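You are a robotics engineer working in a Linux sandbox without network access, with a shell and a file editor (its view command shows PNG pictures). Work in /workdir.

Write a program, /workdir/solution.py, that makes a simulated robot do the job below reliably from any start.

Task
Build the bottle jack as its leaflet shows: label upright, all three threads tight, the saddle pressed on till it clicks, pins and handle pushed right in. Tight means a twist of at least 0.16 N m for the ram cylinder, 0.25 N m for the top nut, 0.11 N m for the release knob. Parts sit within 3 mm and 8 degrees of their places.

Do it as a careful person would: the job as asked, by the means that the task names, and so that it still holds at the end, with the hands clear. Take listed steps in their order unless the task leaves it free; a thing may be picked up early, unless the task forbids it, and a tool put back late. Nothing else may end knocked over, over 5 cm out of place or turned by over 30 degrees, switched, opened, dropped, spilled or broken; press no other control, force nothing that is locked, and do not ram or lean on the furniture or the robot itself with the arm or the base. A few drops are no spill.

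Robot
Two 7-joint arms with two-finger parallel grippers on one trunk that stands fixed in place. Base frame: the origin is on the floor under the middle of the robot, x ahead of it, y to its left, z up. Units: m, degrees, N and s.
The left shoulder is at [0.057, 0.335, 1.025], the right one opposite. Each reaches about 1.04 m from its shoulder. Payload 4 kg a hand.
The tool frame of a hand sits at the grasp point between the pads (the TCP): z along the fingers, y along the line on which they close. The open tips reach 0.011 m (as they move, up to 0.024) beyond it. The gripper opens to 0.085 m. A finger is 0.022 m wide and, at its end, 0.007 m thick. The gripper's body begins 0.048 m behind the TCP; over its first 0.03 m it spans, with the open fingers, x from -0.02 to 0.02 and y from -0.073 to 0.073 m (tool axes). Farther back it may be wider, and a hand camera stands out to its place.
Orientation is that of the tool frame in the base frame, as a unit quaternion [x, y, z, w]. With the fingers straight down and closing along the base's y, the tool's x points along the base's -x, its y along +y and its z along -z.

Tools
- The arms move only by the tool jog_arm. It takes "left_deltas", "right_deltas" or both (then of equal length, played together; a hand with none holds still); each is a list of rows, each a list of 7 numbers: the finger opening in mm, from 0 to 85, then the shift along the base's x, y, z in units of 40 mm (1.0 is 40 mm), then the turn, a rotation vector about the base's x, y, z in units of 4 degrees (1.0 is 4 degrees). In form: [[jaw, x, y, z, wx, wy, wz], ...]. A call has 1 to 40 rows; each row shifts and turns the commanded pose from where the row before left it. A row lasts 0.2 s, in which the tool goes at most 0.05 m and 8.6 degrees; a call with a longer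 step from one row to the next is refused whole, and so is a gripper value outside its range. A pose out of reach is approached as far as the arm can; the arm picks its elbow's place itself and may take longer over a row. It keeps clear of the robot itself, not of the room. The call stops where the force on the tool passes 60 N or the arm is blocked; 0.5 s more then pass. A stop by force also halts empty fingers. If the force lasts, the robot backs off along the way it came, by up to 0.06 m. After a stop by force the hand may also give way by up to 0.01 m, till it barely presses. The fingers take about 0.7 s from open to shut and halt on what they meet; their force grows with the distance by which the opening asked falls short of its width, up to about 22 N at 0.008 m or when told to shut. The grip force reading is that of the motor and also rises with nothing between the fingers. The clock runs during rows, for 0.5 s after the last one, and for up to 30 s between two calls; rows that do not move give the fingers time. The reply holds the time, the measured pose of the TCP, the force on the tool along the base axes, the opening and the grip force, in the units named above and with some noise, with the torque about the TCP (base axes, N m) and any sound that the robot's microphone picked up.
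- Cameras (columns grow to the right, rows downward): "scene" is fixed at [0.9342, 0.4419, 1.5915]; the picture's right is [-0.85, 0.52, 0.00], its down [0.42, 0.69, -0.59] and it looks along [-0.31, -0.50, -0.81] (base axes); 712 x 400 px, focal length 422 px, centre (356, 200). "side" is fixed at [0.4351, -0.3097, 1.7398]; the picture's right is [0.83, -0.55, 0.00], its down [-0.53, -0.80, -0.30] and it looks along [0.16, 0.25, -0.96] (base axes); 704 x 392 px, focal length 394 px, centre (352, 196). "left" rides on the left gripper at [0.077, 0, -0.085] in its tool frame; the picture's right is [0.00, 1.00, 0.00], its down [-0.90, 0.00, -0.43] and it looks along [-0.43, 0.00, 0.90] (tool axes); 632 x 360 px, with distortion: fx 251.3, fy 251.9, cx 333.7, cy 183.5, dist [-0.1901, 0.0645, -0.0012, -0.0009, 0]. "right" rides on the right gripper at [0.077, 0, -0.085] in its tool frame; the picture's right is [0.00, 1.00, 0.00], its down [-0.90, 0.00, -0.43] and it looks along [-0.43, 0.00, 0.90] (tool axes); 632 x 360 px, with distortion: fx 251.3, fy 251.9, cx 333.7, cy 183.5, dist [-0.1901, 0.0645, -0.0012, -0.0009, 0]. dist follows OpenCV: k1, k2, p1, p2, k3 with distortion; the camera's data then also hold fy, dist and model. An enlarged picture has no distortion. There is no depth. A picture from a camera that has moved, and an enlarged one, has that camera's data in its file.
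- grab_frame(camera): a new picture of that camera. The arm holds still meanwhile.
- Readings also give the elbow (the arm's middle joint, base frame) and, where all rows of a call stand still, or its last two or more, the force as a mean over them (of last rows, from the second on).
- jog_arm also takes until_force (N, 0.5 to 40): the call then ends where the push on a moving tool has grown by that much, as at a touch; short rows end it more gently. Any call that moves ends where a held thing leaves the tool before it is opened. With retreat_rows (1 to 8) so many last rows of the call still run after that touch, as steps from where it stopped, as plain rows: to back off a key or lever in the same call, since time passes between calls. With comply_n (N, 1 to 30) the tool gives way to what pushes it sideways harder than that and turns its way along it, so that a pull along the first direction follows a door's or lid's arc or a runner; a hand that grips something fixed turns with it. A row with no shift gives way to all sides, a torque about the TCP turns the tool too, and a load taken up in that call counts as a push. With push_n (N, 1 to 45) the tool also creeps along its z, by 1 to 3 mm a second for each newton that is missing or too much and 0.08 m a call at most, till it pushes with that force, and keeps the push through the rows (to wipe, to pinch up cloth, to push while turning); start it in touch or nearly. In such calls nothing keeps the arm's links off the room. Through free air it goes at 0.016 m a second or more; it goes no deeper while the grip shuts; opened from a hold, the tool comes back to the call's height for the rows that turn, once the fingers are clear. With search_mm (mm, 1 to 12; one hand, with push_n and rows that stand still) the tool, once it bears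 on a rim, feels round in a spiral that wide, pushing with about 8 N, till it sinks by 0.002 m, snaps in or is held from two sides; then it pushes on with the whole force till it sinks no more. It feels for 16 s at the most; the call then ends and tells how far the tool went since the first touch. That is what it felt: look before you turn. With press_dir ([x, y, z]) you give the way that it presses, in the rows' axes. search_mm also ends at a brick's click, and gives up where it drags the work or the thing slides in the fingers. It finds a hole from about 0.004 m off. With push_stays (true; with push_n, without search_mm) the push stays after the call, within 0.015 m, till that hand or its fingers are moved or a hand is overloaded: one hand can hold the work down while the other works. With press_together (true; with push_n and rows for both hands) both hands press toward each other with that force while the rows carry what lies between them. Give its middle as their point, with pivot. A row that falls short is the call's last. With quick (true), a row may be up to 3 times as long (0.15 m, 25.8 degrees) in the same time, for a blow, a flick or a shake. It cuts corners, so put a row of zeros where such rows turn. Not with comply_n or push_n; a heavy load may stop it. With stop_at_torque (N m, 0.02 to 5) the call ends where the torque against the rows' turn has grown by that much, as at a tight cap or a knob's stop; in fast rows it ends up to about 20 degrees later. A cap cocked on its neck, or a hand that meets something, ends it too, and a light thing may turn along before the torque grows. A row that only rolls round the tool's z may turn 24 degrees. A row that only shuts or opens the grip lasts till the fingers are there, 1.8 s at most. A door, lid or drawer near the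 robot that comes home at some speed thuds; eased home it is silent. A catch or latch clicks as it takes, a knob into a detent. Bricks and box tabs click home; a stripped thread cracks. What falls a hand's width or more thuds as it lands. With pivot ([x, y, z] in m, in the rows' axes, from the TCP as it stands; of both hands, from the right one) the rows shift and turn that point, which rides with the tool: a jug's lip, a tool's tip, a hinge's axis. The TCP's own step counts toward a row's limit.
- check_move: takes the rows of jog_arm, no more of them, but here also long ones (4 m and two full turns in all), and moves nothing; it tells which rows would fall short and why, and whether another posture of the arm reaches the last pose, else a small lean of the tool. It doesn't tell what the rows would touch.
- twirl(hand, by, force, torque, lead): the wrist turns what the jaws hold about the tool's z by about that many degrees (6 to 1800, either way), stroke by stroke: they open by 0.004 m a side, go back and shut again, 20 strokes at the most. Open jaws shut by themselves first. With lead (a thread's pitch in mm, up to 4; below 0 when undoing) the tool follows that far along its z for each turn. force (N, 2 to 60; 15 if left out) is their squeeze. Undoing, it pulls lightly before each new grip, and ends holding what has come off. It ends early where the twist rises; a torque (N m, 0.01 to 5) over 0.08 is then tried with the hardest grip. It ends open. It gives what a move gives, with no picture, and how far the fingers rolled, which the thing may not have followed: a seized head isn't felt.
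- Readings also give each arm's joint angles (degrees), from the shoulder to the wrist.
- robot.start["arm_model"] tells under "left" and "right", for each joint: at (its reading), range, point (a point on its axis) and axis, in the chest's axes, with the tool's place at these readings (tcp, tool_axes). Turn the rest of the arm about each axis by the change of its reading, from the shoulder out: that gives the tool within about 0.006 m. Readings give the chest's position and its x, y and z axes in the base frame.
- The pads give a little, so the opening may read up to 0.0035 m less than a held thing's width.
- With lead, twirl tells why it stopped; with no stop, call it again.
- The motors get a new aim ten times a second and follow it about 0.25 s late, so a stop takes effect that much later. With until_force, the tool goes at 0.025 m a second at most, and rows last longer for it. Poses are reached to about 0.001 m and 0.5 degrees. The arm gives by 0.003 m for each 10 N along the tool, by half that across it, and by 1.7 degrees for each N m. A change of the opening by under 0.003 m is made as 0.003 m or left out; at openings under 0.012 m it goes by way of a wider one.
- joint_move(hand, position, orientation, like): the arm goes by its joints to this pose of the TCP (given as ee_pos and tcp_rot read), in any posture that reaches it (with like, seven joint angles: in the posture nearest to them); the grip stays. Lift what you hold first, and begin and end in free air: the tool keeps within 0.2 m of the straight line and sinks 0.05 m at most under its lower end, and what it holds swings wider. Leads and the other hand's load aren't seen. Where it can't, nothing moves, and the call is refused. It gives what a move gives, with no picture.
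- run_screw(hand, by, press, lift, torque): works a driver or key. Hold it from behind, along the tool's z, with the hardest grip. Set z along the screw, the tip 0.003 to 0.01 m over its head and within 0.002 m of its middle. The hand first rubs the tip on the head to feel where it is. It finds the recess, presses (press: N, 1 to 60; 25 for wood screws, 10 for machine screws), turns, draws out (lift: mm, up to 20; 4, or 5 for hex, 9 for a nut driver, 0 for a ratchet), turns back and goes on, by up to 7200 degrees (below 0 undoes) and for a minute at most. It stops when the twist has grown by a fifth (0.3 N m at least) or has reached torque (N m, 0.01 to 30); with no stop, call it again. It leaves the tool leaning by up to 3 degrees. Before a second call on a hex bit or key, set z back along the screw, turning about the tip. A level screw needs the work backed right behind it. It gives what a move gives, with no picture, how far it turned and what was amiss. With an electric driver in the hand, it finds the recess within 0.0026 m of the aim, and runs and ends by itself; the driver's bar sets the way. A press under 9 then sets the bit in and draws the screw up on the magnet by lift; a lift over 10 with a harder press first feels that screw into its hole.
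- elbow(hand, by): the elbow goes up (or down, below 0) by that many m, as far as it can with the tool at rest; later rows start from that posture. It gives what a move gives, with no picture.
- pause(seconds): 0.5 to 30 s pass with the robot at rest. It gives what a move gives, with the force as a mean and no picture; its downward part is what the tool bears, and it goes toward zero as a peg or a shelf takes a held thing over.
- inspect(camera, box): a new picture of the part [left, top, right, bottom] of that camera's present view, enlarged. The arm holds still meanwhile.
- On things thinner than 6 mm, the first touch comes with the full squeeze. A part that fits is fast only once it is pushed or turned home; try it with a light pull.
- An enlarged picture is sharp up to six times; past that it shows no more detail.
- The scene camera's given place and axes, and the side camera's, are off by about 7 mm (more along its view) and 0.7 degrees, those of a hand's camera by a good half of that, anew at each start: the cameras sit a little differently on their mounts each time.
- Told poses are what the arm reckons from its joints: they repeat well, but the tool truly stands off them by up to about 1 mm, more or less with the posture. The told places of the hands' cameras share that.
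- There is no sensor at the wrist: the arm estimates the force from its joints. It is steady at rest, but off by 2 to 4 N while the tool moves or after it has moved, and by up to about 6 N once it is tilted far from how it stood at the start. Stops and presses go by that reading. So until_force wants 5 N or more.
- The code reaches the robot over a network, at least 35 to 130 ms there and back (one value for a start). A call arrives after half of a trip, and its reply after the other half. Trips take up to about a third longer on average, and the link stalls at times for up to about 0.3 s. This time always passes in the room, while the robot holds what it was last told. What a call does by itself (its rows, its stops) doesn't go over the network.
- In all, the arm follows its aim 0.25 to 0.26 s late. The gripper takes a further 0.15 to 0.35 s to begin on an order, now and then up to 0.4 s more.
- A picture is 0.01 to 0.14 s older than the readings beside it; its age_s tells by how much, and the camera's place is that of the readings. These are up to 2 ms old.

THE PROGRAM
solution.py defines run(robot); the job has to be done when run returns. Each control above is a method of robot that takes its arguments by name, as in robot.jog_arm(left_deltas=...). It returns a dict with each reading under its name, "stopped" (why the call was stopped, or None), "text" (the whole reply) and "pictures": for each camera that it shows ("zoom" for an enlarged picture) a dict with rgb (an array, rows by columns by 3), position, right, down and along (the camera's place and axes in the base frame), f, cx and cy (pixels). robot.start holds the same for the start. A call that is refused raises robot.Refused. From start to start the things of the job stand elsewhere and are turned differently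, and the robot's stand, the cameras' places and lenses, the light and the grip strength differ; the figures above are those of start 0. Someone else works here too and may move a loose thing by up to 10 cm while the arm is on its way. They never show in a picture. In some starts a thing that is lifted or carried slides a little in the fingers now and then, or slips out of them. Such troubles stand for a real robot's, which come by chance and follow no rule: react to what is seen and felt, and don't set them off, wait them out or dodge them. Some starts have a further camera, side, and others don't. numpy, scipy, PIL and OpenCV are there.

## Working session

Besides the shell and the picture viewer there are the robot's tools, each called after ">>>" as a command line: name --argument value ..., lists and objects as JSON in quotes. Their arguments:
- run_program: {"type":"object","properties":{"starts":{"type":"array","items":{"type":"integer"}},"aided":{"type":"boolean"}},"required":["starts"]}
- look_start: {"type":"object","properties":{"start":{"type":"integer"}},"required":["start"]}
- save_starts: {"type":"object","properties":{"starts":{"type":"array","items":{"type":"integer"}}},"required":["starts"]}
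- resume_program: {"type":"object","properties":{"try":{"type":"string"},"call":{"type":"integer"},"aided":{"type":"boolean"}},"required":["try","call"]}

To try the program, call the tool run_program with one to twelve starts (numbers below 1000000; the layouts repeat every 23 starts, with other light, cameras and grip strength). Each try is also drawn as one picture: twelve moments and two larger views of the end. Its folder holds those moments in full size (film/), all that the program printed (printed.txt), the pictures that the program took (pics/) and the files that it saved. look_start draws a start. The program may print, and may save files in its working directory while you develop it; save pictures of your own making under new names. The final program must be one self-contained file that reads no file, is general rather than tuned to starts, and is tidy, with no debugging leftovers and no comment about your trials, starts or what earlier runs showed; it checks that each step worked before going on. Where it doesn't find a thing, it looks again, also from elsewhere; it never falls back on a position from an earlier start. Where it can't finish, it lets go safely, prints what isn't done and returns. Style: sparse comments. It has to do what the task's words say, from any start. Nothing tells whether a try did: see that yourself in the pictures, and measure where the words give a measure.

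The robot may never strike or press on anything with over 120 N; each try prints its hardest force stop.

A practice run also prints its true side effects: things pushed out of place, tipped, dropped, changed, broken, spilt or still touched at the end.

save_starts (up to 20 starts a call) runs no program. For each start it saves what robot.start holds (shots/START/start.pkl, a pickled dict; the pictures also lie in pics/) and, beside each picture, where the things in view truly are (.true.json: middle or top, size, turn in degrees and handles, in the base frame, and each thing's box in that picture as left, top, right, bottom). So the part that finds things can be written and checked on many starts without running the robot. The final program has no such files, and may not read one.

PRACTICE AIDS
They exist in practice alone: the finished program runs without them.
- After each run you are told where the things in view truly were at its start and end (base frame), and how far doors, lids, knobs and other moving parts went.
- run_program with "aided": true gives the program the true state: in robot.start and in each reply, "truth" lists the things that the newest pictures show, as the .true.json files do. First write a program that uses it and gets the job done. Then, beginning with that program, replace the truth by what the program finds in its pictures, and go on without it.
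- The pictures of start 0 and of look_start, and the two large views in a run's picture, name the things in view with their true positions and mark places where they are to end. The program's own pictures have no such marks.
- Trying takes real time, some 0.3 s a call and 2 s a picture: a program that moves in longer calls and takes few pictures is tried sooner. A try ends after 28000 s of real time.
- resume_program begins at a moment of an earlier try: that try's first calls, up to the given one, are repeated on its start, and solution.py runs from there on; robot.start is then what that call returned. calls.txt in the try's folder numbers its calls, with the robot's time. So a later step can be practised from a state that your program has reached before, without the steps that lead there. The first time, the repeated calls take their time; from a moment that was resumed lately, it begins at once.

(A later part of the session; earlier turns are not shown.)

```bash
cd /workdir && cat src/50_plan.py src/90_dev.py tools/mk.sh
```

```text
# ---------------------------------------------------------------- planning

BACK = 40
HOVER = 12
Stance = namedtuple("Stance", "cost arm hold tool look postures")


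def gaps(points, poses, solids, reach):
    """For each pose of the tool, how much room these points have to spare."""
    world = points[:, :3] @ poses[:, :3, :3].transpose(0, 2, 1) + poses[:, None, :3, 3]
    return (clearance(world, solids, reach + points[:, 3].max()) - points[:, 3]).min(1)


class Site:
    """A pose T at which to take hold of a part or let go of it, over a top at level, with the way out for the part.
    The target of a site on the jack is the point that the hand's camera has to see past the part."""

    def __init__(self, part, T, out, level, solids, toll=0.0, target=None, grips=None, sweep=0, lean=EYE):
        self.part, self.T, self.out, self.level, self.solids, self.toll = part, T @ lean, out, level, solids, toll
        self.target, self.grips, self.sweep, self.lean = target, grips or part.grips, sweep, lean
        self.estimates, self.stances = {}, {}

    def estimate(self, arm):
        """The cost of each hold at each spin, going by tilt, reach, balance and the top alone."""
        if arm not in self.estimates:
            grips, linkage = self.grips, arm.linkage
            tools = self.T @ grips.tools
            tilt = np.degrees(np.arccos(np.clip(-tools[..., 2, 2], -1, 1)))
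            wrist = linkage.wrist(tools)
            reach = np.max([np.linalg.norm(wrist + way, axis=-1) for way in (0, self.out, -BACK * MM * tools[..., :3, 2])], 0)
            lever = ((grips.spots - self.part.middle) @ self.T[:3, :3].T * np.cross(tools[..., :3, 1], Z)).sum(-1)
            lever = np.abs(lever) / (self.part.overhang * MM) * self.out.any()
            cost = grips.costs + (tilt / 55) ** 2 + (np.maximum(reach - 0.68, 0) / 0.035) ** 3 + lever ** 2
            cost += (np.maximum(-arm.side * wrist[..., 1] - 0.35, 0) / 0.15) ** 2
            ok = (tilt < 76) & (lever < 1.5)
            if self.target is not None:
                cost += 2 * np.maximum(tools[..., :3, 0] @ self.T[:3, 2], 0)
            elif self.out.any():
                ok &= np.abs(tools[..., 2, 1]) < 0.27
                cost += 4 * np.abs(tools[..., 2, 1])
            ok &= (reach < linkage.FARTHEST) & (np.linalg.norm(wrist, axis=-1) > linkage.NEAREST)
            corners, up = grips.corners[np.nonzero(ok)[1]], tools[ok][:, None, 2]
            ok[ok] = ((corners[..., :3] * up[..., :3]).sum(-1) + up[..., 3] - corners[..., 3]).min(1, initial=9) > self.level
            self.estimates[arm] = np.where(ok, cost, np.inf).astype(np.float32)
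        return self.estimates[arm]

    def stance(self, arm, index):
        """The best way for that arm to take that hold here, with all obstacles and its joints' limits weighed."""
        if (arm, index) not in self.stances:
            costs, best = self.estimate(arm)[:, index], Stance(np.inf, *[None] * 5)
            for spin in np.argsort(costs):
                if costs[spin] + 0.3 >= best.cost:
                    break
                found = self.weigh(arm, self.grips.holds[index], self.T @ self.grips.tools[spin, index], costs[spin])
                best = found if found and found.cost < best.cost else best
            self.stances[arm, index] = best
        return self.stances[arm, index]

    def weigh(self, arm, hold, tool, cost):
        near = [tool @ turn(Z, a) for a in np.linspace(0, self.sweep, 1 + abs(self.sweep) // 15)]
        near += [tool @ mm(z=-d) for d in (BACK / 2, BACK)]
        points = hand_points(round(hold.width + hold.gap), False)
        spare = gaps(points, np.array(near), self.solids, 6 * MM).min()
        if spare < 0:
            return None
        look = self.lookout(hold, tool)
        away = [shift(self.out / 2) @ tool, shift(self.out) @ tool, look] if self.out.any() else []
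        if away and gaps(hand_points(round(hold.width), True), np.array(away), self.solids, MM).min() < 0:
            return None
        postures, strain = arm.linkage.postures(np.array([near[-1], *near[:-2], *away]))
        if len(postures):
            bones = arm.linkage.bones(arm.linkage.forward(postures.reshape(-1, 7))[1]).reshape(len(postures), -1, 3)
            apart_from = clearance(bones, arm.partner.bulk(arm.partner.home), 0.12) - 0.025
            free = np.min([clearance(bones, self.solids, 0.1), bones[..., 2] - TABLE, apart_from], (0, 2)) > 0.075
            postures, strain = postures[free], strain[free]
        if not len(postures) or arm.linkage.reach(look) > arm.linkage.FARTHEST:
            return None
        high = points[apply(tool, points[:, :3])[:, 2] > self.level + 9 * MM]
        crowding = max(1 - gaps(high, tool[None], self.solids, 6 * MM)[0] / (6 * MM), 0)
        return Stance(cost + crowding + strain.min() / 2, arm, hold, tool, look, postures[strain < strain.min() + 0.7])

    def lookout(self, hold, tool):
        """Where the hand waits with the part: at the end of the way out, or beside it so that the target shows."""
        hover = shift(self.out) @ tool
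        if self.target is None:
            return hover
        axis = self.T[:3, 2]
        aside = unit(np.cross(axis, np.cross(axis, tool[:3, 0])))
        screens = [s.moved(hover) for s in gripper(round(hold.width))[0]] + self.part.shape.placed(shift(self.out) @ self.T)
        offsets = np.outer((0, 12, 24, 36), aside) * MM
        seen = ~hidden(self.target - offsets - aside * 3 * MM, pos(hover @ MOUNT), screens)
        return shift(offsets[seen.argmax()]) @ hover

    def best(self, arms):
        """The best stance here over all holds."""
        choices = sorted((cost, k, index) for k, arm in enumerate(arms) for index, cost in enumerate(self.estimate(arm).min(0)))
        best = Stance(np.inf, *[None] * 5)
        for cost, k, index in choices:
            if cost + 0.3 >= best.cost:
                break
            best = min(best, self.stance(arms[k], index), key=lambda stance: stance.cost)
        return best


Move = namedtuple("Move", "total start end pick place")


def first_move(starts, stops, goals, arms):
    """The first move of the cheapest chain of up to three that takes a part from a start over stops to a goal."""
    sites = starts + stops + goals
    costs = np.array([[site.estimate(arm).min(0) + 0.5 for arm in arms] for site in sites])
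    shape, costs = costs.shape[1:], costs.reshape(len(sites), -1)
    tolls, known = np.array([site.toll for site in sites]), set()
    for _ in range(2500):
        at, legs, ends = np.where(np.arange(len(sites)) < len(starts), tolls, np.inf), [], []
        for _ in range(3 if stops else 1):
            taken = at[:, None] + costs
            given = taken.min(0) + costs
            at = given.min(1) + tolls
            legs.append((taken.argmin(0), given.argmin(1)))
            ends.append(at[-len(goals):].copy())
            at[:len(starts)] = at[-len(goals):] = np.inf
        last, goal = np.unravel_index(np.argmin(ends), np.shape(ends))
        if ends[last][goal] == np.inf:
            return None
        site, chain = len(sites) - len(goals) + goal, []
        for came, holds in legs[last::-1]:
            chain += [(site, holds[site]), (came[holds[site]], holds[site])]
            site = chain[-1][0]

        def stance(site, hold):
            k, index = np.unravel_index(hold, shape)
            return sites[site].stance(arms[k], index)
        fresh = [link for link in [chain[0], *chain[:0:-1]] if link not in known]
        if not fresh:
            return Move(ends[last][goal], sites[chain[-1][0]], sites[chain[-2][0]], stance(*chain[-1]), stance(*chain[-2]))
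        known.add(fresh[0])
        costs[fresh[0]] = stance(*fresh[0]).cost
    return None


def find_route(arm, targets, solids):
    """Postures that take the arm, and what it holds, to one of the target postures clear of everything."""
    linkage, points = arm.linkage, hand_points(round(arm.opening), True)
    if arm.load:
        points = np.r_[points, np.c_[apply(arm.held, arm.load.shape.hull[::3]), 0 * arm.load.shape.hull[::3, 0]]]
    solids = solids + [block(-700, 700, -900, 900, -100, 0, shift(0.9, 0, TABLE))]
    targets = sorted(targets, key=lambda q: np.abs(q - arm.q).max() + np.abs(q - arm.q).sum() / 3)

    def passes(a, b, ends, spare, ramp):
        tools, joints, _ = linkage.forward(np.linspace(a, b, int(np.abs(b - a).max() / 2.5) + 2))
        gone = np.abs(tools[:, None] - ends)[..., :3, :].max(2) @ (0.04, 0.04, 0.04, 1)
        need = np.minimum((spare + ramp * gone).min(1), 25 * MM)
        bones = linkage.bones(joints)
        return ((linkage.reach(tools) < 0.733).all() and (bones[:, -1, 0] > 0.12).all()
                and clearance(bones, solids, 0.1).min() > 0.06 and (gaps(points, tools, solids, 25 * MM) >= need).all())

    def lifted(q, rise, back):
        tool = linkage.forward(q)[0][0]
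        inward = -unit(linkage.wrist(tool) * (1, 1, 0)) * (linkage.reach(tool) > 0.62)
        return linkage.raised(q, rise * unit(Z + inward / 3 - back * tool[:3, 2]))

    rng = np.random.default_rng(0)
    rises = [(0, 0), (0.06, 0), (0, 0.06), (0.06, 0.06), (0.12, 0.06), (0.06, 0.12), (0.14, 0.14), (0.22, 0.22)]
    for k, (first, second) in enumerate(rises + list(rng.uniform(0.03, 0.25, (60, 2)))):
        for q, back in product(targets[:2], (0, 4)):
            ends = linkage.forward([arm.q, q])[0]
            spare = np.minimum(gaps(points, ends, solids, 25 * MM) * 0.6, 25 * MM) - MM
            vias = [lifted(end, rise, back) for end, rise in ((arm.q, first), (q, second)) if rise]
            if k >= len(rises):
                vias.insert(1, lifted(np.mean(vias, axis=0) + rng.normal(0, 12, 7), 0.1, 0))
            if all(passes(a, b, ends, spare, 3 / (15 + k)) for a, b in zip([arm.q, *vias], [*vias, q])):
                return [*vias, q]
    raise Trouble(f"there is no clear way for the {arm.name} arm")


# ---------------------------------------------------------------- DEV ONLY
import pickle, time, traceback
exec_truth = None
class Dev:
    truth = {}; calls = 0; clock = 0; rec = []; t0 = time.time(); log = None; troubles = []
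def say(*a):
    Dev.log = Dev.log or open("log.txt", "w")
    print(f"{Dev.calls:4d} {Dev.clock:5.0f}", *a, file=Dev.log, flush=True)
class Spy:
    def __init__(s, r): s.r = r; s.start = r.start; s.Refused = r.Refused
    def __getattr__(s, n):
        f = getattr(s.r, n)
        def g(**k):
            out = f(**k); Dev.calls += 1; Dev.clock = out.get("clock", Dev.clock)
            tr = out.get("truth")
            if tr is not None and n == "inspect": Dev.now = tr["things"] if isinstance(tr, dict) else tr
            heard = re.findall(r"heard[^\n]*", out["text"])
            if n == "twirl": say("  twirl", re.findall(r"rolled: \S+|stopped: [^\n]{0,70}", out["text"]), np.round(out[k["hand"] + "_ee_pos"], 4), out[k["hand"] + "_ft_torque"])
            elif out["stopped"] or heard: say("  ", n, re.sub(r"the force on the tool changed by as much as was asked", "touch", out["stopped"] or "")[:90], heard, [out.get(h + "_contact_force") for h in ("left", "right") if h + "_deltas" in k])
            return out
        return g
Dev.now = []
def err(thing, T):
    c = apply(T, thing.shape.centre); ts = [t for t in Dev.now if t["name"] == NAMES.get(thing.name, thing.name)]
    if not ts: return ""
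    t = min(ts, key=lambda t: norm(c - t["centre"])); return f"e{np.round((c - t['centre']) * 1000, 1)} y{t['yaw']:.0f} t{t['tilt']}"
def v3(v): return str(np.round(np.array(v) * 1000, 1))
def wrapm(cls, name):
    def deco(g):
        f = getattr(cls, name); setattr(cls, name, lambda *a, **k: g(f, *a, **k))
    return deco
_fit = fit; Dev.fits = []
def fit(shape, T, views, give, others=(), spreads=COARSE):
    f = _fit(shape, T, views, give, others, spreads); Dev.fits.append(f); return f
def scores():
    s = [round(f.score, 2) for f in Dev.fits]; Dev.fits = []; return f"s{s[0]}/{max(s)}x{len(s)}" if s else ""
def keep(kind, **k): Dev.rec.append(dict(kind=kind, call=Dev.calls, truth=Dev.now, **k))
def state(b): return {n: (t.T, t.fitted) for n, t in b.things.items()}
@wrapm(Arm, "shoot")
def _(f, arm, *a):
    v = f(arm, *a); Dev.rec.append(dict(kind="shot", call=Dev.calls, truth=Dev.now, f=v.f, centre=v.centre, T=v.T, tool=arm.T, opening=arm.opening, white=v.white, arm=arm.name)); return v
@wrapm(Arm, "overlook")
def _(f, arm, *a):
    v = f(arm, *a); keep("mosaic", png=cv2.imencode(".png", v.rgb)[1], blank=np.packbits(v.blank), f=v.f, centre=v.centre, T=v.T, tool=arm.T, white=v.white); return v
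@wrapm(Arm, "calibrate")
def _(f, arm):
    ok = f(arm); d = inv(MOUNT) @ arm.mount; say("calibrate", arm.name, ok, v3(pos(d)), np.degrees(rotvec(d)).round(2)); return ok
@wrapm(Bench, "appraise")
def _(f, b, thing, T, views, spreads):
    r = f(b, thing, T, views, spreads); Dev.app.append((len(spreads), r.score)); return r
Dev.app = []
@wrapm(Bench, "identify")
def _(f, b, thing, cands, *a):
    Dev.app = []; ok = f(b, thing, cands, *a); Dev.fits = []
    say(" identify", thing.name, ok, "rough", sorted([round(s, 2) for n, s in Dev.app if n == 3], reverse=True)[:4], "zoom", [round(s, 2) for n, s in Dev.app if n == 4], (v3(thing.centre) + f" yaw {yaw_of(thing.T):.0f} " + err(thing, thing.T)) if ok else ""); return ok
@wrapm(Bench, "survey")
def _(f, b, arms, due):
    t = time.time(); keep("survey", state=state(b), due=due.name); f(b, arms, due); say(f"survey {time.time() - t:.0f}s missing", [t.name for t in b.things.values() if t.T is None])
@wrapm(Bench, "spot")
def _(f, b, arm, thing):
    T = thing.T; Dev.fits = []; keep("spot", state=state(b), name=thing.name)
    try: f(b, arm, thing)
    finally: say(" spot", thing.name, scores(), "" if thing.T is None else "moved " + v3(thing.centre - apply(T, thing.shape.centre)) + " " + err(thing, thing.T))
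@wrapm(Bench, "spot_base")
def _(f, b, arm, *a):
    T = b.base.T; Dev.fits = []; keep("base", state=state(b))
    try: f(b, arm, *a)
    finally: say("  base", scores(), "moved", v3(pos(b.base.T) - pos(T)), f"yaw {yaw_of(b.base.T):.1f}", err(b.base, b.base.T))
@wrapm(Bench, "spot_load")
def _(f, b, arm, view):
    H = arm.held; Dev.fits = []; keep("load", state=state(b), name=arm.load.name, held=H); ok = f(b, arm, view); p = arm.load
    say("  load", p.name, ok, scores(), "slid", v3(apply(arm.held - H, p.shape.centre)), np.degrees(rotvec(arm.held @ inv(H))).round(1), err(p, arm.T @ arm.held)); return ok
@wrapm(Bench, "spot_place")
def _(f, b, arm):
    P = f(b, arm)
    if P is not None: d = inv(b.base.T @ arm.load.goal) @ P; say("  place", scores(), v3(pos(P) - pos(b.base.T @ arm.load.goal)), np.degrees(rotvec(d)).round(1))
    return P
@wrapm(Bench, "height")
def _(f, b, part, arms, around):
    Dev.fits = []; keep("height", state=state(b), name=part.name, around=around); h = f(b, part, arms, around); say(" height", part.name, h and round(h, 1), scores(), err(part, part.T)); return h
@wrapm(Job, "plan")
def _(f, job, part):
    t = time.time(); m = f(job, part); tl = lambda T: round(angle(T[:3, 2], -Z))
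    say(f"PLAN {part.name} {'to goal' if m.end.target is not None else 'to stop ' + v3(pos(m.end.T))} {m.pick.arm.name} tilt {tl(m.pick.tool)}/{tl(m.place.tool)} w{m.pick.hold.width} cost {m.total:.1f} {time.time() - t:.0f}s"); return m
@wrapm(Job, "squeeze")
def _(f, job, arm, part, hold, tool, held):
    try: f(job, arm, part, hold, tool, held)
    finally: say("  squeeze", round(arm.opening, 1), arm.squeeze, "F", arm.force, "off", v3(pos(inv(arm.T) @ tool)))
@wrapm(Job, "let_go")
def _(f, job, arm):
    p = arm.load; L = inv(job.bench.base.T @ p.goal) @ arm.T @ arm.held; say("  let go at", v3(pos(L)), "F", arm.force); f(job, arm)
@wrapm(Job, "press")
def _(f, job, part, *a):
    r = f(job, part, *a); say(" press", part.name, a, round(r[1], 1)); return r
_label = label_pose
def label_pose(T, views, others):
    r = _label(T, views, others); say("  label", round(yaw_of(r[0])), r[0][2, 2] > 0, r[1]); return r
_print = print
def print(*a, **k):
    if "file" not in k: say("!!", *a); Dev.troubles.append(a); return _print(Dev.calls, *a) if len(Dev.troubles) < 9 else None
    _print(*a, **k)
def run(robot):
    np.set_printoptions(suppress=True, linewidth=200)
    try: Job(Spy(robot)).run()
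    except Exception: _print(traceback.format_exc()[-900:]); say(traceback.format_exc())
    pickle.dump(Dev.rec, open("rec.pkl", "wb")); _print(f"calls {Dev.calls} clock {Dev.clock:.0f} real {time.time() - Dev.t0:.0f}")
cd /workdir; (cat src/[0-8]*.py; head -1 tools/truthmap.py; cat src/90_dev.py) > solution.py; python3 -m py_compile solution.py && wc -l solution.py
```

```bash
cd /workdir && cat src/60_job.py
```

```text
# ---------------------------------------------------------------- the job

LOOKOUTS = [(0.50, 0.22, 1.17), (0.60, 0.15, 1.06), (0.44, 0.30, 1.10), (0.56, 0.30, 1.13)]
NUDGES = [(0, 0), (0, 0), (1, 0), (-1, 0), (0, 1), (0, -1), (2, 0), (-2, 0), (0, 2), (0, -2)]
Thread = namedtuple("Thread", "lead torque grips stroke")
THREADS = {"release knob": Thread(1.25, 0.19, (twists(25, 15), (28, 208)), 75),
           "ram cylinder": Thread(1.5, 0.28, (twists(31.8, 92), ROUND), 0),
           "top nut": Thread(1.5, 0.38, (twists(44, 13.5), range(0, 360, 60)), 0)}
PUSHED = ("post pin", "plunger pin", "handle")


class Job:
    def __init__(self, robot):
        self.arms = [Arm(robot, name) for name in ("left", "right")]
        self.arms[0].partner, self.arms[1].partner = self.arms[::-1]
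        self.bench, self.surveys = Bench(), 0

    # ---- getting about

    def swing(self, arm, postures, T):
        *vias, q = find_route(arm, postures, self.bench.obstacles() + arm.partner.bulk(arm.partner.q))
        for via in vias:
            arm.swing(via)
        arm.swing(q, T)

    def park(self, arm):
        if np.abs(arm.q - arm.home).max() > 3:
            self.swing(arm, [arm.home], arm.park)

    def travel(self, arm, postures, T):
        self.park(arm.partner)
        self.swing(arm, postures, T)

    def approach(self, stance):
        arm, opening = stance.arm, stance.hold.width + stance.hold.gap
        if opening < arm.opening - 3:
            arm.grip(opening)
        self.travel(arm, stance.postures[:, 0], stance.tool @ mm(z=-BACK))
        if abs(opening - arm.opening) > 3:
            arm.grip(opening)

    def close_in(self, arm, tool, end=0):
        arm.engaged = True
        legs = [(tool @ mm(z=-BACK + 10), 10), (tool @ mm(z=end - 7), 5), (tool @ mm(z=end), 2)]
        if not arm.glide(legs, 9) and apart(arm.T, legs[-1][0])[0] > 2.5 * MM:
            raise Trouble(f"the {arm.name} hand met something on its way in")

    def let_go(self, arm):
        part, arm.load = arm.load, None
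        part.T = arm.T @ arm.held
        arm.grip(arm.hold.width + arm.hold.gap * 0.7)
        self.withdraw(arm)

    def withdraw(self, arm):
        arm.glide([(arm.aim @ mm(z=-8), 3), (arm.aim @ mm(z=-BACK), 10)], None)
        arm.engaged = False

    def survey(self, due):
        """Looks over the table, from one place after another, till the base and the part that is due are found."""
        for _ in LOOKOUTS:
            x, y, z = LOOKOUTS[self.surveys % len(LOOKOUTS)]
            self.surveys += 1
            for arm in sorted(self.arms, key=lambda arm: arm.side * arm.T[1, 3]):
                T = upright((x, y * arm.side, z), X)
                postures, strain = arm.linkage.postures([T])
                self.swing(arm, postures[strain.argmin()], T)
                arm.grip(85)
            self.bench.survey(self.arms, due)
            if self.bench.base.T is not None and due.T is not None:
                return
        raise Trouble(f"the {due.name if self.bench.base.T is not None else 'base'} is nowhere to be seen")

    # ---- carrying

    def starts(self, part):
        poses = [part.T] + [part.reversed()] * part.either_end
        solids, level = self.bench.obstacles(part), self.bench.level(part.centre)
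        out = Z * 28 * MM
        if part.fitted:
            place = self.bench.base.T @ part.goal
            out = place[:3, 2] * (part.clear + HOVER) * MM - (part.centre - apply(place, part.shape.centre))
        leans = [turn(Y, a, part.middle) for a in ((0, 12, -12) if part.shape is LEVER else (0,))]
        return [Site(part, T, out, level, solids, lean=lean) for T in poses for lean in leans]

    def goals(self, part):
        place, solids = self.bench.base.T @ part.goal, self.bench.obstacles(part)
        return [Site(part, place @ mm(z=short), place[:3, 2] * (part.clear + HOVER - short) * MM, TABLE, solids, 1.5 * k,
                     pos(place @ mm(z=part.clear))) for k, short in enumerate(part.shorts)]

    def stops(self, part, grips=None):
        solids, sites = self.bench.obstacles(part), []
        for (x, y), (k, (rest, span)) in product(self.bench.free_spots(part), enumerate(part.rests)):
            for yaw in range(0, span or (360 if len(part.spins) == 1 else 1), 30):
                T = shift(x, y, TABLE) @ turn(Z, yaw) @ rest
                if clearance(apply(T, part.shape.hull[::4]), solids, 0.02).min() > 0.015:
                    sites.append(Site(part, T, Z * 25 * MM, TABLE, solids, 3 + 2 * bool(k), grips=grips))
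        return sites

    def plan(self, part):
        starts, goals = self.starts(part), self.goals(part)
        move = first_move(starts, [], goals, self.arms)
        if not move or move.total > 7:
            move = first_move(starts, self.stops(part), goals, self.arms) or move
        if not move:
            raise Trouble(f"there is no way to take the {part.name} to its place")
        return move

    def take(self, part, site, stance):
        """Picks the part up, unless a close look shows that the plan has to be made anew."""
        arm, hold = stance.arm, stance.hold
        self.approach(stance)
        part.T = site.T @ inv(site.lean)
        self.bench.spot(arm, part)
        tool = part.T @ site.lean @ inv(site.T) @ stance.tool
        distance, turned = apart(tool, stance.tool)
        if distance > 7 * MM or turned > 7:
            return False
        self.close_in(arm, tool)
        self.squeeze(arm, part, hold, tool, inv(stance.tool) @ site.T)
        arm.glide([(shift(unit(site.out) * 5 * MM) @ tool, 1.5), (shift(site.out) @ tool, 6)], None)
        arm.engaged = False
        return True

    def squeeze(self, arm, part, hold, tool, held):
        arm.grip(hold.width if part.soft else 0)
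        if abs(arm.opening - hold.width) > 2.5:
            arm.grip(hold.width + hold.gap)
            raise Trouble(f"the fingers did not close on the {part.name}")
        arm.held = shift(pos(inv(arm.T) @ tool) * (1, 0, 1)) @ held
        arm.load, arm.hold, part.T, part.fitted = part, hold, None, False

    def present_grips(self, arm):
        hold = arm.hold._replace(T=inv(arm.held), spot=apply(inv(arm.held), Z * 0.017))
        return Grips([hold], arm.load.spins)

    def set_down(self, arm, site, stance):
        part, wanted = arm.load, stance.tool @ arm.held
        self.travel(arm, stance.postures[:, -1], stance.look)
        if not self.bench.spot_load(arm, arm.shoot(apply(arm.T @ arm.held, part.shape.hull), 14)) and part.soft:
            arm.lose()
        wanted = shift(apply(site.T - wanted, part.shape.centre)) @ wanted
        tool = wanted @ inv(arm.held)
        arm.engaged = True
        arm.glide([(mm(z=15) @ tool, 6), (mm(z=5) @ tool, 3), (mm(z=-0.5) @ tool, 1.2)], 7)
        self.let_go(arm)
        part.T = wanted

    def set_aside(self, arm):
        """Puts the held part on a free spot of the table."""
        sites = sorted(self.stops(arm.load, self.present_grips(arm)), key=lambda site: site.toll + site.estimate(arm).min())
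        for site in sites:
            stance = site.best([arm])
            if stance.cost < np.inf:
                return self.set_down(arm, site, stance)
        raise Trouble(f"there is no room to put the {arm.load.name} down")

    def insert(self, arm, site, stance):
        """Leads the held part into its place, with small shifts where it catches, and lets go of it."""
        part, bench = arm.load, self.bench
        place = bench.base.T @ part.goal
        short = (inv(place) @ site.T)[2, 3] / MM
        spin = turn(Z, yaw_of(inv(place) @ stance.tool @ arm.held))
        self.travel(arm, stance.postures[:, -1], stance.look)
        depth = 0 if part.shape is CYLINDER else short
        for x, y in NUDGES:
            place = bench.spot_place(arm)
            if place is None:
                return arm.lose() if part.soft else self.set_aside(arm)

            def tool(height):
                return place @ mm(x * part.play, y * part.play, height) @ spin @ inv(arm.held)
            if gaps(hand_points(round(arm.opening), False), tool(short)[None], bench.obstacles(), MM)[0] < -2.5 * MM:
                return self.set_aside(arm)
            heights = [(part.clear + HOVER - 3, 8), (part.entry + 3, 5), (part.entry - 5, 1.2), (depth + 5, 4), (depth, 1.2)]
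            arm.engaged = True
            arm.glide([(tool(max(height, depth)), step) for height, step in heights], 7)
            left = (inv(place) @ arm.T @ arm.held)[2, 3] / MM
            wrong_end = part.shape is CYLINDER and left < short / 2 - 0.7
            if left < short + 2.5 and not wrong_end:
                self.let_go(arm)
                part.T, part.fitted = place @ mm(z=min(left, part.drop)) @ spin, True
                return
            arm.glide([(tool(min(left + 4, part.clear)), 2), (tool(part.clear + HOVER), 6), (stance.look, 8)], None)
            arm.engaged = False
            if wrong_end:
                arm.held, part.either_end = arm.held @ turn(Y, 180, CYLINDER.centre), False
                return self.set_aside(arm)
        raise Trouble(f"the {part.name} does not go in")

    def bring(self, part):
        for _ in range(8):
            if part.T is None:
                self.survey(part)
            if part.fitted:
                return
            self.carry(part, self.plan(part))
        raise Trouble(f"the {part.name} did not get to its place")

    def carry(self, part, move):
        if self.take(part, move.start, move.pick):
            put = self.set_down if move.end.target is None else self.insert
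            put(move.pick.arm, move.end, move.place)

    # ---- working on a part that is in

    def stand_at(self, part, T, grips, sweep=0):
        """Takes a hand to the jack, ready to work on the part at T, and gives the arm and the tool's pose there."""
        before = self.bench.base.T
        stance = Site(part, T, np.zeros(3), TABLE, self.bench.obstacles(part), grips=grips, sweep=sweep).best(self.arms)
        if stance.cost == np.inf:
            raise Trouble(f"no hand can get at the {part.name}")
        self.approach(stance)
        self.bench.spot_base(stance.arm)
        return stance.arm, self.bench.base.T @ inv(before) @ stance.tool

    def measure(self, part, arm, around):
        self.bench.spot_base(arm)
        height = self.bench.height(part, [arm], around)
        if height is None:
            part.T, part.fitted = None, False
            raise Trouble(f"the {part.name} is not on the jack")
        return height

    def screw(self, part):
        thread, place = THREADS[part.name], self.bench.base.T @ part.goal
        spin = yaw_of(inv(place) @ part.T) if part.shape is NUT else 0
        arm, tool = self.stand_at(part, place @ mm(z=part.drop) @ turn(Z, spin), Grips(*thread.grips), thread.stroke)
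        self.measure(part, arm, (0, part.drop, part.drop + 4))
        self.close_in(arm, tool)
        rolled, tight = 0, 0
        while tight < 2:
            if rolled > 2400:
                raise Trouble(f"the {part.name} does not get tight")
            if thread.stroke and rolled:
                arm.grip(thread.grips[0][0].width + 10)
                arm.move(shift(z=max(arm.T[2, 3] - tool[2, 3], -part.drop * MM)) @ tool)
            arm.order("twirl", None, hand=arm.name, by=thread.stroke or 720, force=15, torque=thread.torque, lead=thread.lead)
            rolled += arm.rolled()
            tight = tight + 1 if "torque asked for" in arm.text else 0
            if "nothing" in arm.text:
                raise Trouble(f"the fingers missed the {part.name}")
        arm.grip(thread.grips[0][0].width + 10)
        self.withdraw(arm)
        if self.measure(part, arm, (0, part.drop)) > 2.5:
            raise Trouble(f"the {part.name} is not screwed down")

    def press(self, part, force, beyond):
        """Pushes the part down its axis with the shut fingertips; gives the arm and the height at which it stopped."""
        top = part.shape.at[:, 2].max() / MM
        place = self.bench.base.T @ part.goal
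        axis, above = place[:3, 2], max((inv(place) @ part.T)[2, 3] / MM, 0) + 6
        grips = Grips(pokes(top, (45, 60, 75) if part.name in PUSHED else (0, 15, -15, 30)))
        line = part.T if part.shape is HANDLE else place
        arm, tool = self.stand_at(part, shift(axis * above * MM - axis * (axis @ (pos(line) - pos(place)))) @ line, grips)
        self.close_in(arm, tool)
        arm.glide([(shift(-axis * (above + beyond) * MM) @ tool, 1)], force)
        reached, heard = above + axis @ (pos(arm.T) - pos(tool)) / MM, arm.text
        arm.move(tool, 4)
        self.withdraw(arm)
        return arm, reached, heard

    def click(self, part):
        for force in (20, 30, 40):
            arm, _, heard = self.press(part, force, 12)
            if "snap" in heard or "click" in heard:
                return self.measure(part, arm, (0,))
        raise Trouble(f"the {part.name} did not click")

    def push_home(self, part):
        for _ in range(3):
            arm, reached, _ = self.press(part, 6, 2.5)
            if self.measure(part, arm, (0, 4, 8)) < 1.8:
                return
        raise Trouble(f"the {part.name} does not go right in")

    def turn_label(self, part):
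        for _ in range(4):
            for arm in self.arms:
                self.park(arm)
            views = [arm.shoot(apply(part.T, TANK.hull)) for arm in self.arms]
            others = self.bench.solids(part)
            for view in views:
                seen = fit(TANK, part.T, [view], lying(part, part.T), others)
                view.T = shift(pos(part.T) - pos(seen.T)) @ view.T
            part.T, sure = label_pose(part.T, views, others)
            if part.T[2, 2] < 0:
                return self.carry(part, self.plan(part))
            off = yaw_of(inv(self.bench.base.T) @ part.T)
            if sure and abs(off) < 4:
                return
            by = np.clip(off, -100, 100)
            arm, tool = self.stand_at(part, part.T, Grips(twists(55.6, 86, 14)), int(by))
            self.close_in(arm, tool)
            arm.grip(0)
            arm.move(tool @ turn(Z, by))
            arm.grip(68)
            self.withdraw(arm)
            part.T = part.T @ turn(Z, -by)
        raise Trouble("the label of the tank is not in sight")

    def finish(self, part):
        if part.name in THREADS:
            return self.screw(part)
        arm = min(self.arms, key=lambda arm: norm(pos(arm.T) - part.centre))
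        height = self.measure(part, arm, sorted({0, part.drop, *part.shorts, part.entry / 2}))
        if part.shape is SADDLE:
            self.click(part)
        elif part.name in PUSHED or height > 2.5 and not part.soft:
            self.push_home(part)
        if part.shape is TANK:
            self.turn_label(part)

    # ---- the whole

    def draw_base_in(self):
        """Slides the base a little nearer if no hand can stand upright over its middle."""
        bench, base = self.bench, self.bench.base

        def far(T):
            return min(norm((pos(T) - arm.linkage.shoulder)[:2]) for arm in self.arms) - 0.686
        if far(base.T) < 0:
            return
        others, hull = bench.obstacles(base), apply(base.T, BASE.hull[::2])
        ways = [way for way in np.array(list(product(range(-40, 1, 4), range(-40, 41, 4), [0]))) * MM
                if norm(way) < 0.042 and far(shift(way) @ base.T) < -2 * MM]
        way = max(ways, key=lambda way: clearance(np.r_[hull + way, hull + way / 2], others, 0.012).min() - norm(way) / 8)
        holds = pinches(66, 12, mm(z=24), bites=(3, 5), sides=(0,), tilts=range(-30, 31, 15))
        handle = Part("base", BASE, [], None, EYE, 0, middle=(0, 0, 24))
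        stance = Site(handle, base.T, np.zeros(3), TABLE, bench.obstacles(), grips=Grips(holds)).best(self.arms)
        if stance.cost == np.inf:
            raise Trouble("no hand can get at the base")
        arm, before = stance.arm, base.T
        self.approach(stance)
        bench.spot_base(arm)
        tool = base.T @ inv(before) @ stance.tool
        self.close_in(arm, tool)
        arm.grip(0)
        arm.move(shift(way + unit(way) * 2 * MM) @ tool, 3)
        arm.grip(78)
        bench.put(base, shift(way) @ base.T)
        self.withdraw(arm)
        bench.spot_base(arm)

    def recover(self):
        for arm in self.arms:
            if arm.load:
                if arm.engaged:
                    arm.move(mm(z=25) @ arm.aim, 4, 15)
                self.set_aside(arm)
            elif arm.engaged:
                if arm.jaw == 0 and arm.opening > 3:
                    arm.grip(arm.opening + 9)
                self.withdraw(arm)

    def install(self, part):
        for attempt in range(7):
            try:
                self.recover()
                if attempt or part.T is None:
                    self.survey(part)
                if not any(other.fitted for other in self.bench.parts):
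                    self.draw_base_in()
                self.bring(part)
                self.finish(part)
                return True
            except Trouble as trouble:
                print(f"{part.name}: {trouble}")
        return False

    def run(self):
        for arm in self.arms:
            arm.move(mm(z=1120 - arm.T[2, 3] / MM) @ arm.aim, 30)
            arm.calibrate()
        for k, part in enumerate(self.bench.parts):
            if not self.install(part):
                print("Not done:", ", ".join(part.name for part in self.bench.parts[k:]))
                break
        for arm in self.arms:
            self.park(arm)


def run(robot):
    Job(robot).run()
```

```bash
cd /workdir && sed -E 's/np\.float64\(([^)]*)\)/\1/g' runs/047_start4/log.txt | awk '$1>=690 && $1<=812' | grep -v identify | cut -c1-220; ls runs/047_start4; ls runs/047_start4/pics | tail -150 | tr '\n' ' '
```

```text
 690  1287  spot lever s0.49/0.49x10 moved [ 2.  -0.6  0.1] e[-0.5 -0.5 -0.1] y-96 t0
 692  1292   squeeze 19.2 35.9 F [ 0.1 -0.3  0.5] off [ 0.2 -0.3 -0.1]
 697  1298   base s0.63/0.63x6 moved [ 0.5 -0.2  0.3] yaw 0.3 e[ 0.9  0.7 -0.8] y-90 t0
 698  1298   load lever True s0.65/0.67x14 slid [ 0.1  0.1 -0.2] [ 0.1  0.1 -0.2] e[-0.1 -1.3  0.5] y-90 t0
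 698  1298   place s0.56/0.56x1 [ 0.4 -0.1  0.3] [0. 0. 0.]
 699  1302    jog_arm stopped in row 11 (right hand): touch; the commanded pose now lies on the row's line, as f [] [[0.5, -0.5, -0.2]]
 701  1303   base s0.62/0.62x6 moved [-0.   0.   0.2] yaw 0.3 e[ 0.8  0.8 -0.6] y-90 t0
 702  1303   load lever True s0.66/0.67x14 slid [ 0.1 -0.1 -0.1] [ 0.1  0.1 -0.1] e[-0.6 -0.9  0.8] y-90 t0
 702  1303   place s0.57/0.57x1 [0.1 0.2 0.3] [0. 0. 0.]
 703  1306    jog_arm stopped in row 10 (right hand): touch; the commanded pose now lies on the row's line, as f [] [[0.6, 0.2, 0.9]]
 705  1308   base s0.63/0.63x6 moved [ 0.4 -0.1  0.1] yaw 0.2 e[ 1.2  0.7 -0.5] y-90 t0
 706  1308   load lever True s0.67/0.68x14 slid [ 0.  -0.  -0.1] [ 0.1  0.  -0. ] e[-0.1 -0.2  0.6] y-90 t0
 706  1308   place s0.6/0.6x1 [ 0.  -0.1  0.2] [0. 0. 0.]
 707  1312    jog_arm stopped in row 10 (right hand): touch; the commanded pose now lies on the row's line, as f [] [[0.4, 0.7, 1.2]]
 709  1313   base s0.63/0.63x6 moved [-0.2  0.  -0. ] yaw 0.3 e[ 1.   0.8 -0.5] y-90 t0
 710  1313   load lever True s0.65/0.66x14 slid [ 0. -0. -0.] [ 0.1 -0.   0. ] e[-0.5 -0.1  0.4] y-90 t0
 710  1313   place s0.61/0.61x1 [-0.   0.   0.1] [0. 0. 0.]
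 711  1318   let go at [-1.2 -0.1  1. ] F [-0.9 -0.2  0.4]
 714  1321   base s0.57/0.58x6 moved [-0.1  0.1  0.1] yaw 0.2 e[ 0.7  0.9 -0.4] y-90 t0
 715  1321  height lever 1.2 s0.67/0.67x2 e[-0.1 -0.5  1.5] y-90 t0
 715  1321 PLAN post pin to goal right tilt 15/33 w16 cost 3.1 1s
 720  1330  spot post pin s0.7/0.7x10 moved [ 2.1  0.3 -0. ] e[ 0.8 -0.  -0.5] y-96 t0
 722  1334   squeeze 16.0 36.5 F [ 0.1 -0.3  0.4] off [0.3 0.  0.5]
 727  1343   base s0.64/0.64x6 moved [ 0.6  0.2 -0.3] yaw 0.1 e[ 1.1  1.1 -0.7] y-90 t0
 728  1343   load post pin True s0.7/0.73x2 slid [-0.3 -0.1  0.3] [ 0.  -0.2 -0.1] e[ 0.4  0.8 -1. ] y-90 t29
 728  1343   place s0.54/0.54x1 [ 0.1  0.3 -0.1] [0. 0. 0.]
 729  1348   let go at [-0.3  0.1  7.3] F [ 0.4 -1.1 -0.7]
 732  1352   base s0.61/0.62x6 moved [0.2 0.3 0.1] yaw 0.1 e[ 1.1  1.4 -0.6] y-90 t0
 733  1352  height post pin 7.5 s0.19/0.52x4 e[0.1 0.2 0.2] y-91 t29
 738  1359   base s0.72/0.72x1 moved [-0.1 -0.3  0.3] yaw 0.2 e[ 1.   0.5 -0.7] y-90 t0
 742  1369  press post pin (6, 2.5) -0.5
 743  1369   base s0.72/0.72x1 moved [0.4 0.1 0.1] yaw 0.1 e[ 1.4  0.4 -0.8] y-90 t0
 744  1369  height post pin -0.3 s0.64/0.64x3 e[ 1.1 -0.4  0.1] y-90 t26
 744  1369 PLAN plunger pin to goal right tilt 0/15 w16 cost 2.9 1s
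 748  1375  spot plunger pin s0.68/0.69x10 moved [ 2.   0.2 -0. ] e[0.  0.6 0. ] y-96 t0
 751  1381   squeeze 25.6 0.1 F [ 0.  -0.8 -0.8] off [0.1 0.3 0.5]
 751  1381 !! plunger pin: the fingers did not close on the plunger pin
 791  1416 survey 15s missing []
 791  1416 PLAN plunger pin to goal right tilt 0/15 w16 cost 3.0 1s
 804  1454  spot plunger pin s0.68/0.69x10 moved [ 2.  -0.3 -0. ] e[ 0.1 -0.3 -0. ] y-96 t0
 807  1460   squeeze 25.6 0.0 F [ 0.3  0.8 -1. ] off [-0.2 -0.1  0.2]
 807  1460 !! plunger pin: the fingers did not close on the plunger pin
calls.txt
film
film.png
log.txt
pics
printed.txt
rec.pkl
solution.py
837_zoom.json 837_zoom.png 838_zoom.json 838_zoom.png 839_zoom.json 839_zoom.png 840_zoom.json 840_zoom.png 841_zoom.json 841_zoom.png 842_zoom.json 842_zoom.png 843_zoom.json 843_zoom.png 844_zoom.json 844_zoom.png 845_zoom.json 845_zoom.png 846_zoom.json 846_zoom.png 847_zoom.json 847_zoom.png 848_zoom.json 848_zoom.png 849_zoom.json 849_zoom.png 862_zoom.json 862_zoom.png 880_zoom.json 880_zoom.png 881_zoom.json 881_zoom.png 882_zoom.json 882_zoom.png 883_zoom.json 883_zoom.png 884_zoom.json 884_zoom.png 885_zoom.json 885_zoom.png 886_zoom.json 886_zoom.png 887_zoom.json 887_zoom.png 888_zoom.json 888_zoom.png 889_zoom.json 889_zoom.png 890_zoom.json 890_zoom.png 891_zoom.json 891_zoom.png 892_zoom.json 892_zoom.png 893_zoom.json 893_zoom.png 894_zoom.json 894_zoom.png 895_zoom.json 895_zoom.png 896_zoom.json 896_zoom.png 897_zoom.json 897_zoom.png 898_zoom.json 898_zoom.png 899_zoom.json 899_zoom.png 900_zoom.json 900_zoom.png 901_zoom.json 901_zoom.png 902_zoom.json 902_zoom.png 903_zoom.json 903_zoom.png 904_zoom.json 904_zoom.png 905_zoom.json 905_zoom.png 917_zoom.json 917_zoom.png 936_zoom.json 936_zoom.png 937_zoom.json 937_zoom.png 938_zoom.json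 938_zoom.png 939_zoom.json 939_zoom.png 940_zoom.json 940_zoom.png 941_zoom.json 941_zoom.png 942_zoom.json 942_zoom.png 943_zoom.json 943_zoom.png 944_zoom.json 944_zoom.png 945_zoom.json 945_zoom.png 946_zoom.json 946_zoom.png 947_zoom.json 947_zoom.png 948_zoom.json 948_zoom.png 949_zoom.json 949_zoom.png 950_zoom.json 950_zoom.png 951_zoom.json 951_zoom.png 952_zoom.json 952_zoom.png 953_zoom.json 953_zoom.png 954_zoom.json 954_zoom.png 955_zoom.json 955_zoom.png 956_zoom.json 956_zoom.png 957_zoom.json 957_zoom.png 958_zoom.json 958_zoom.png 959_zoom.json 959_zoom.png 960_zoom.json 960_zoom.png 961_zoom.json 961_zoom.png 974_zoom.json 974_zoom.png 993_zoom.json 993_zoom.png 994_zoom.json 994_zoom.png 995_zoom.json 995_zoom.png 996_zoom.json 996_zoom.png 997_zoom.json 997_zoom.png 998_zoom.json 998_zoom.png 999_zoom.json 999_zoom.png 
```

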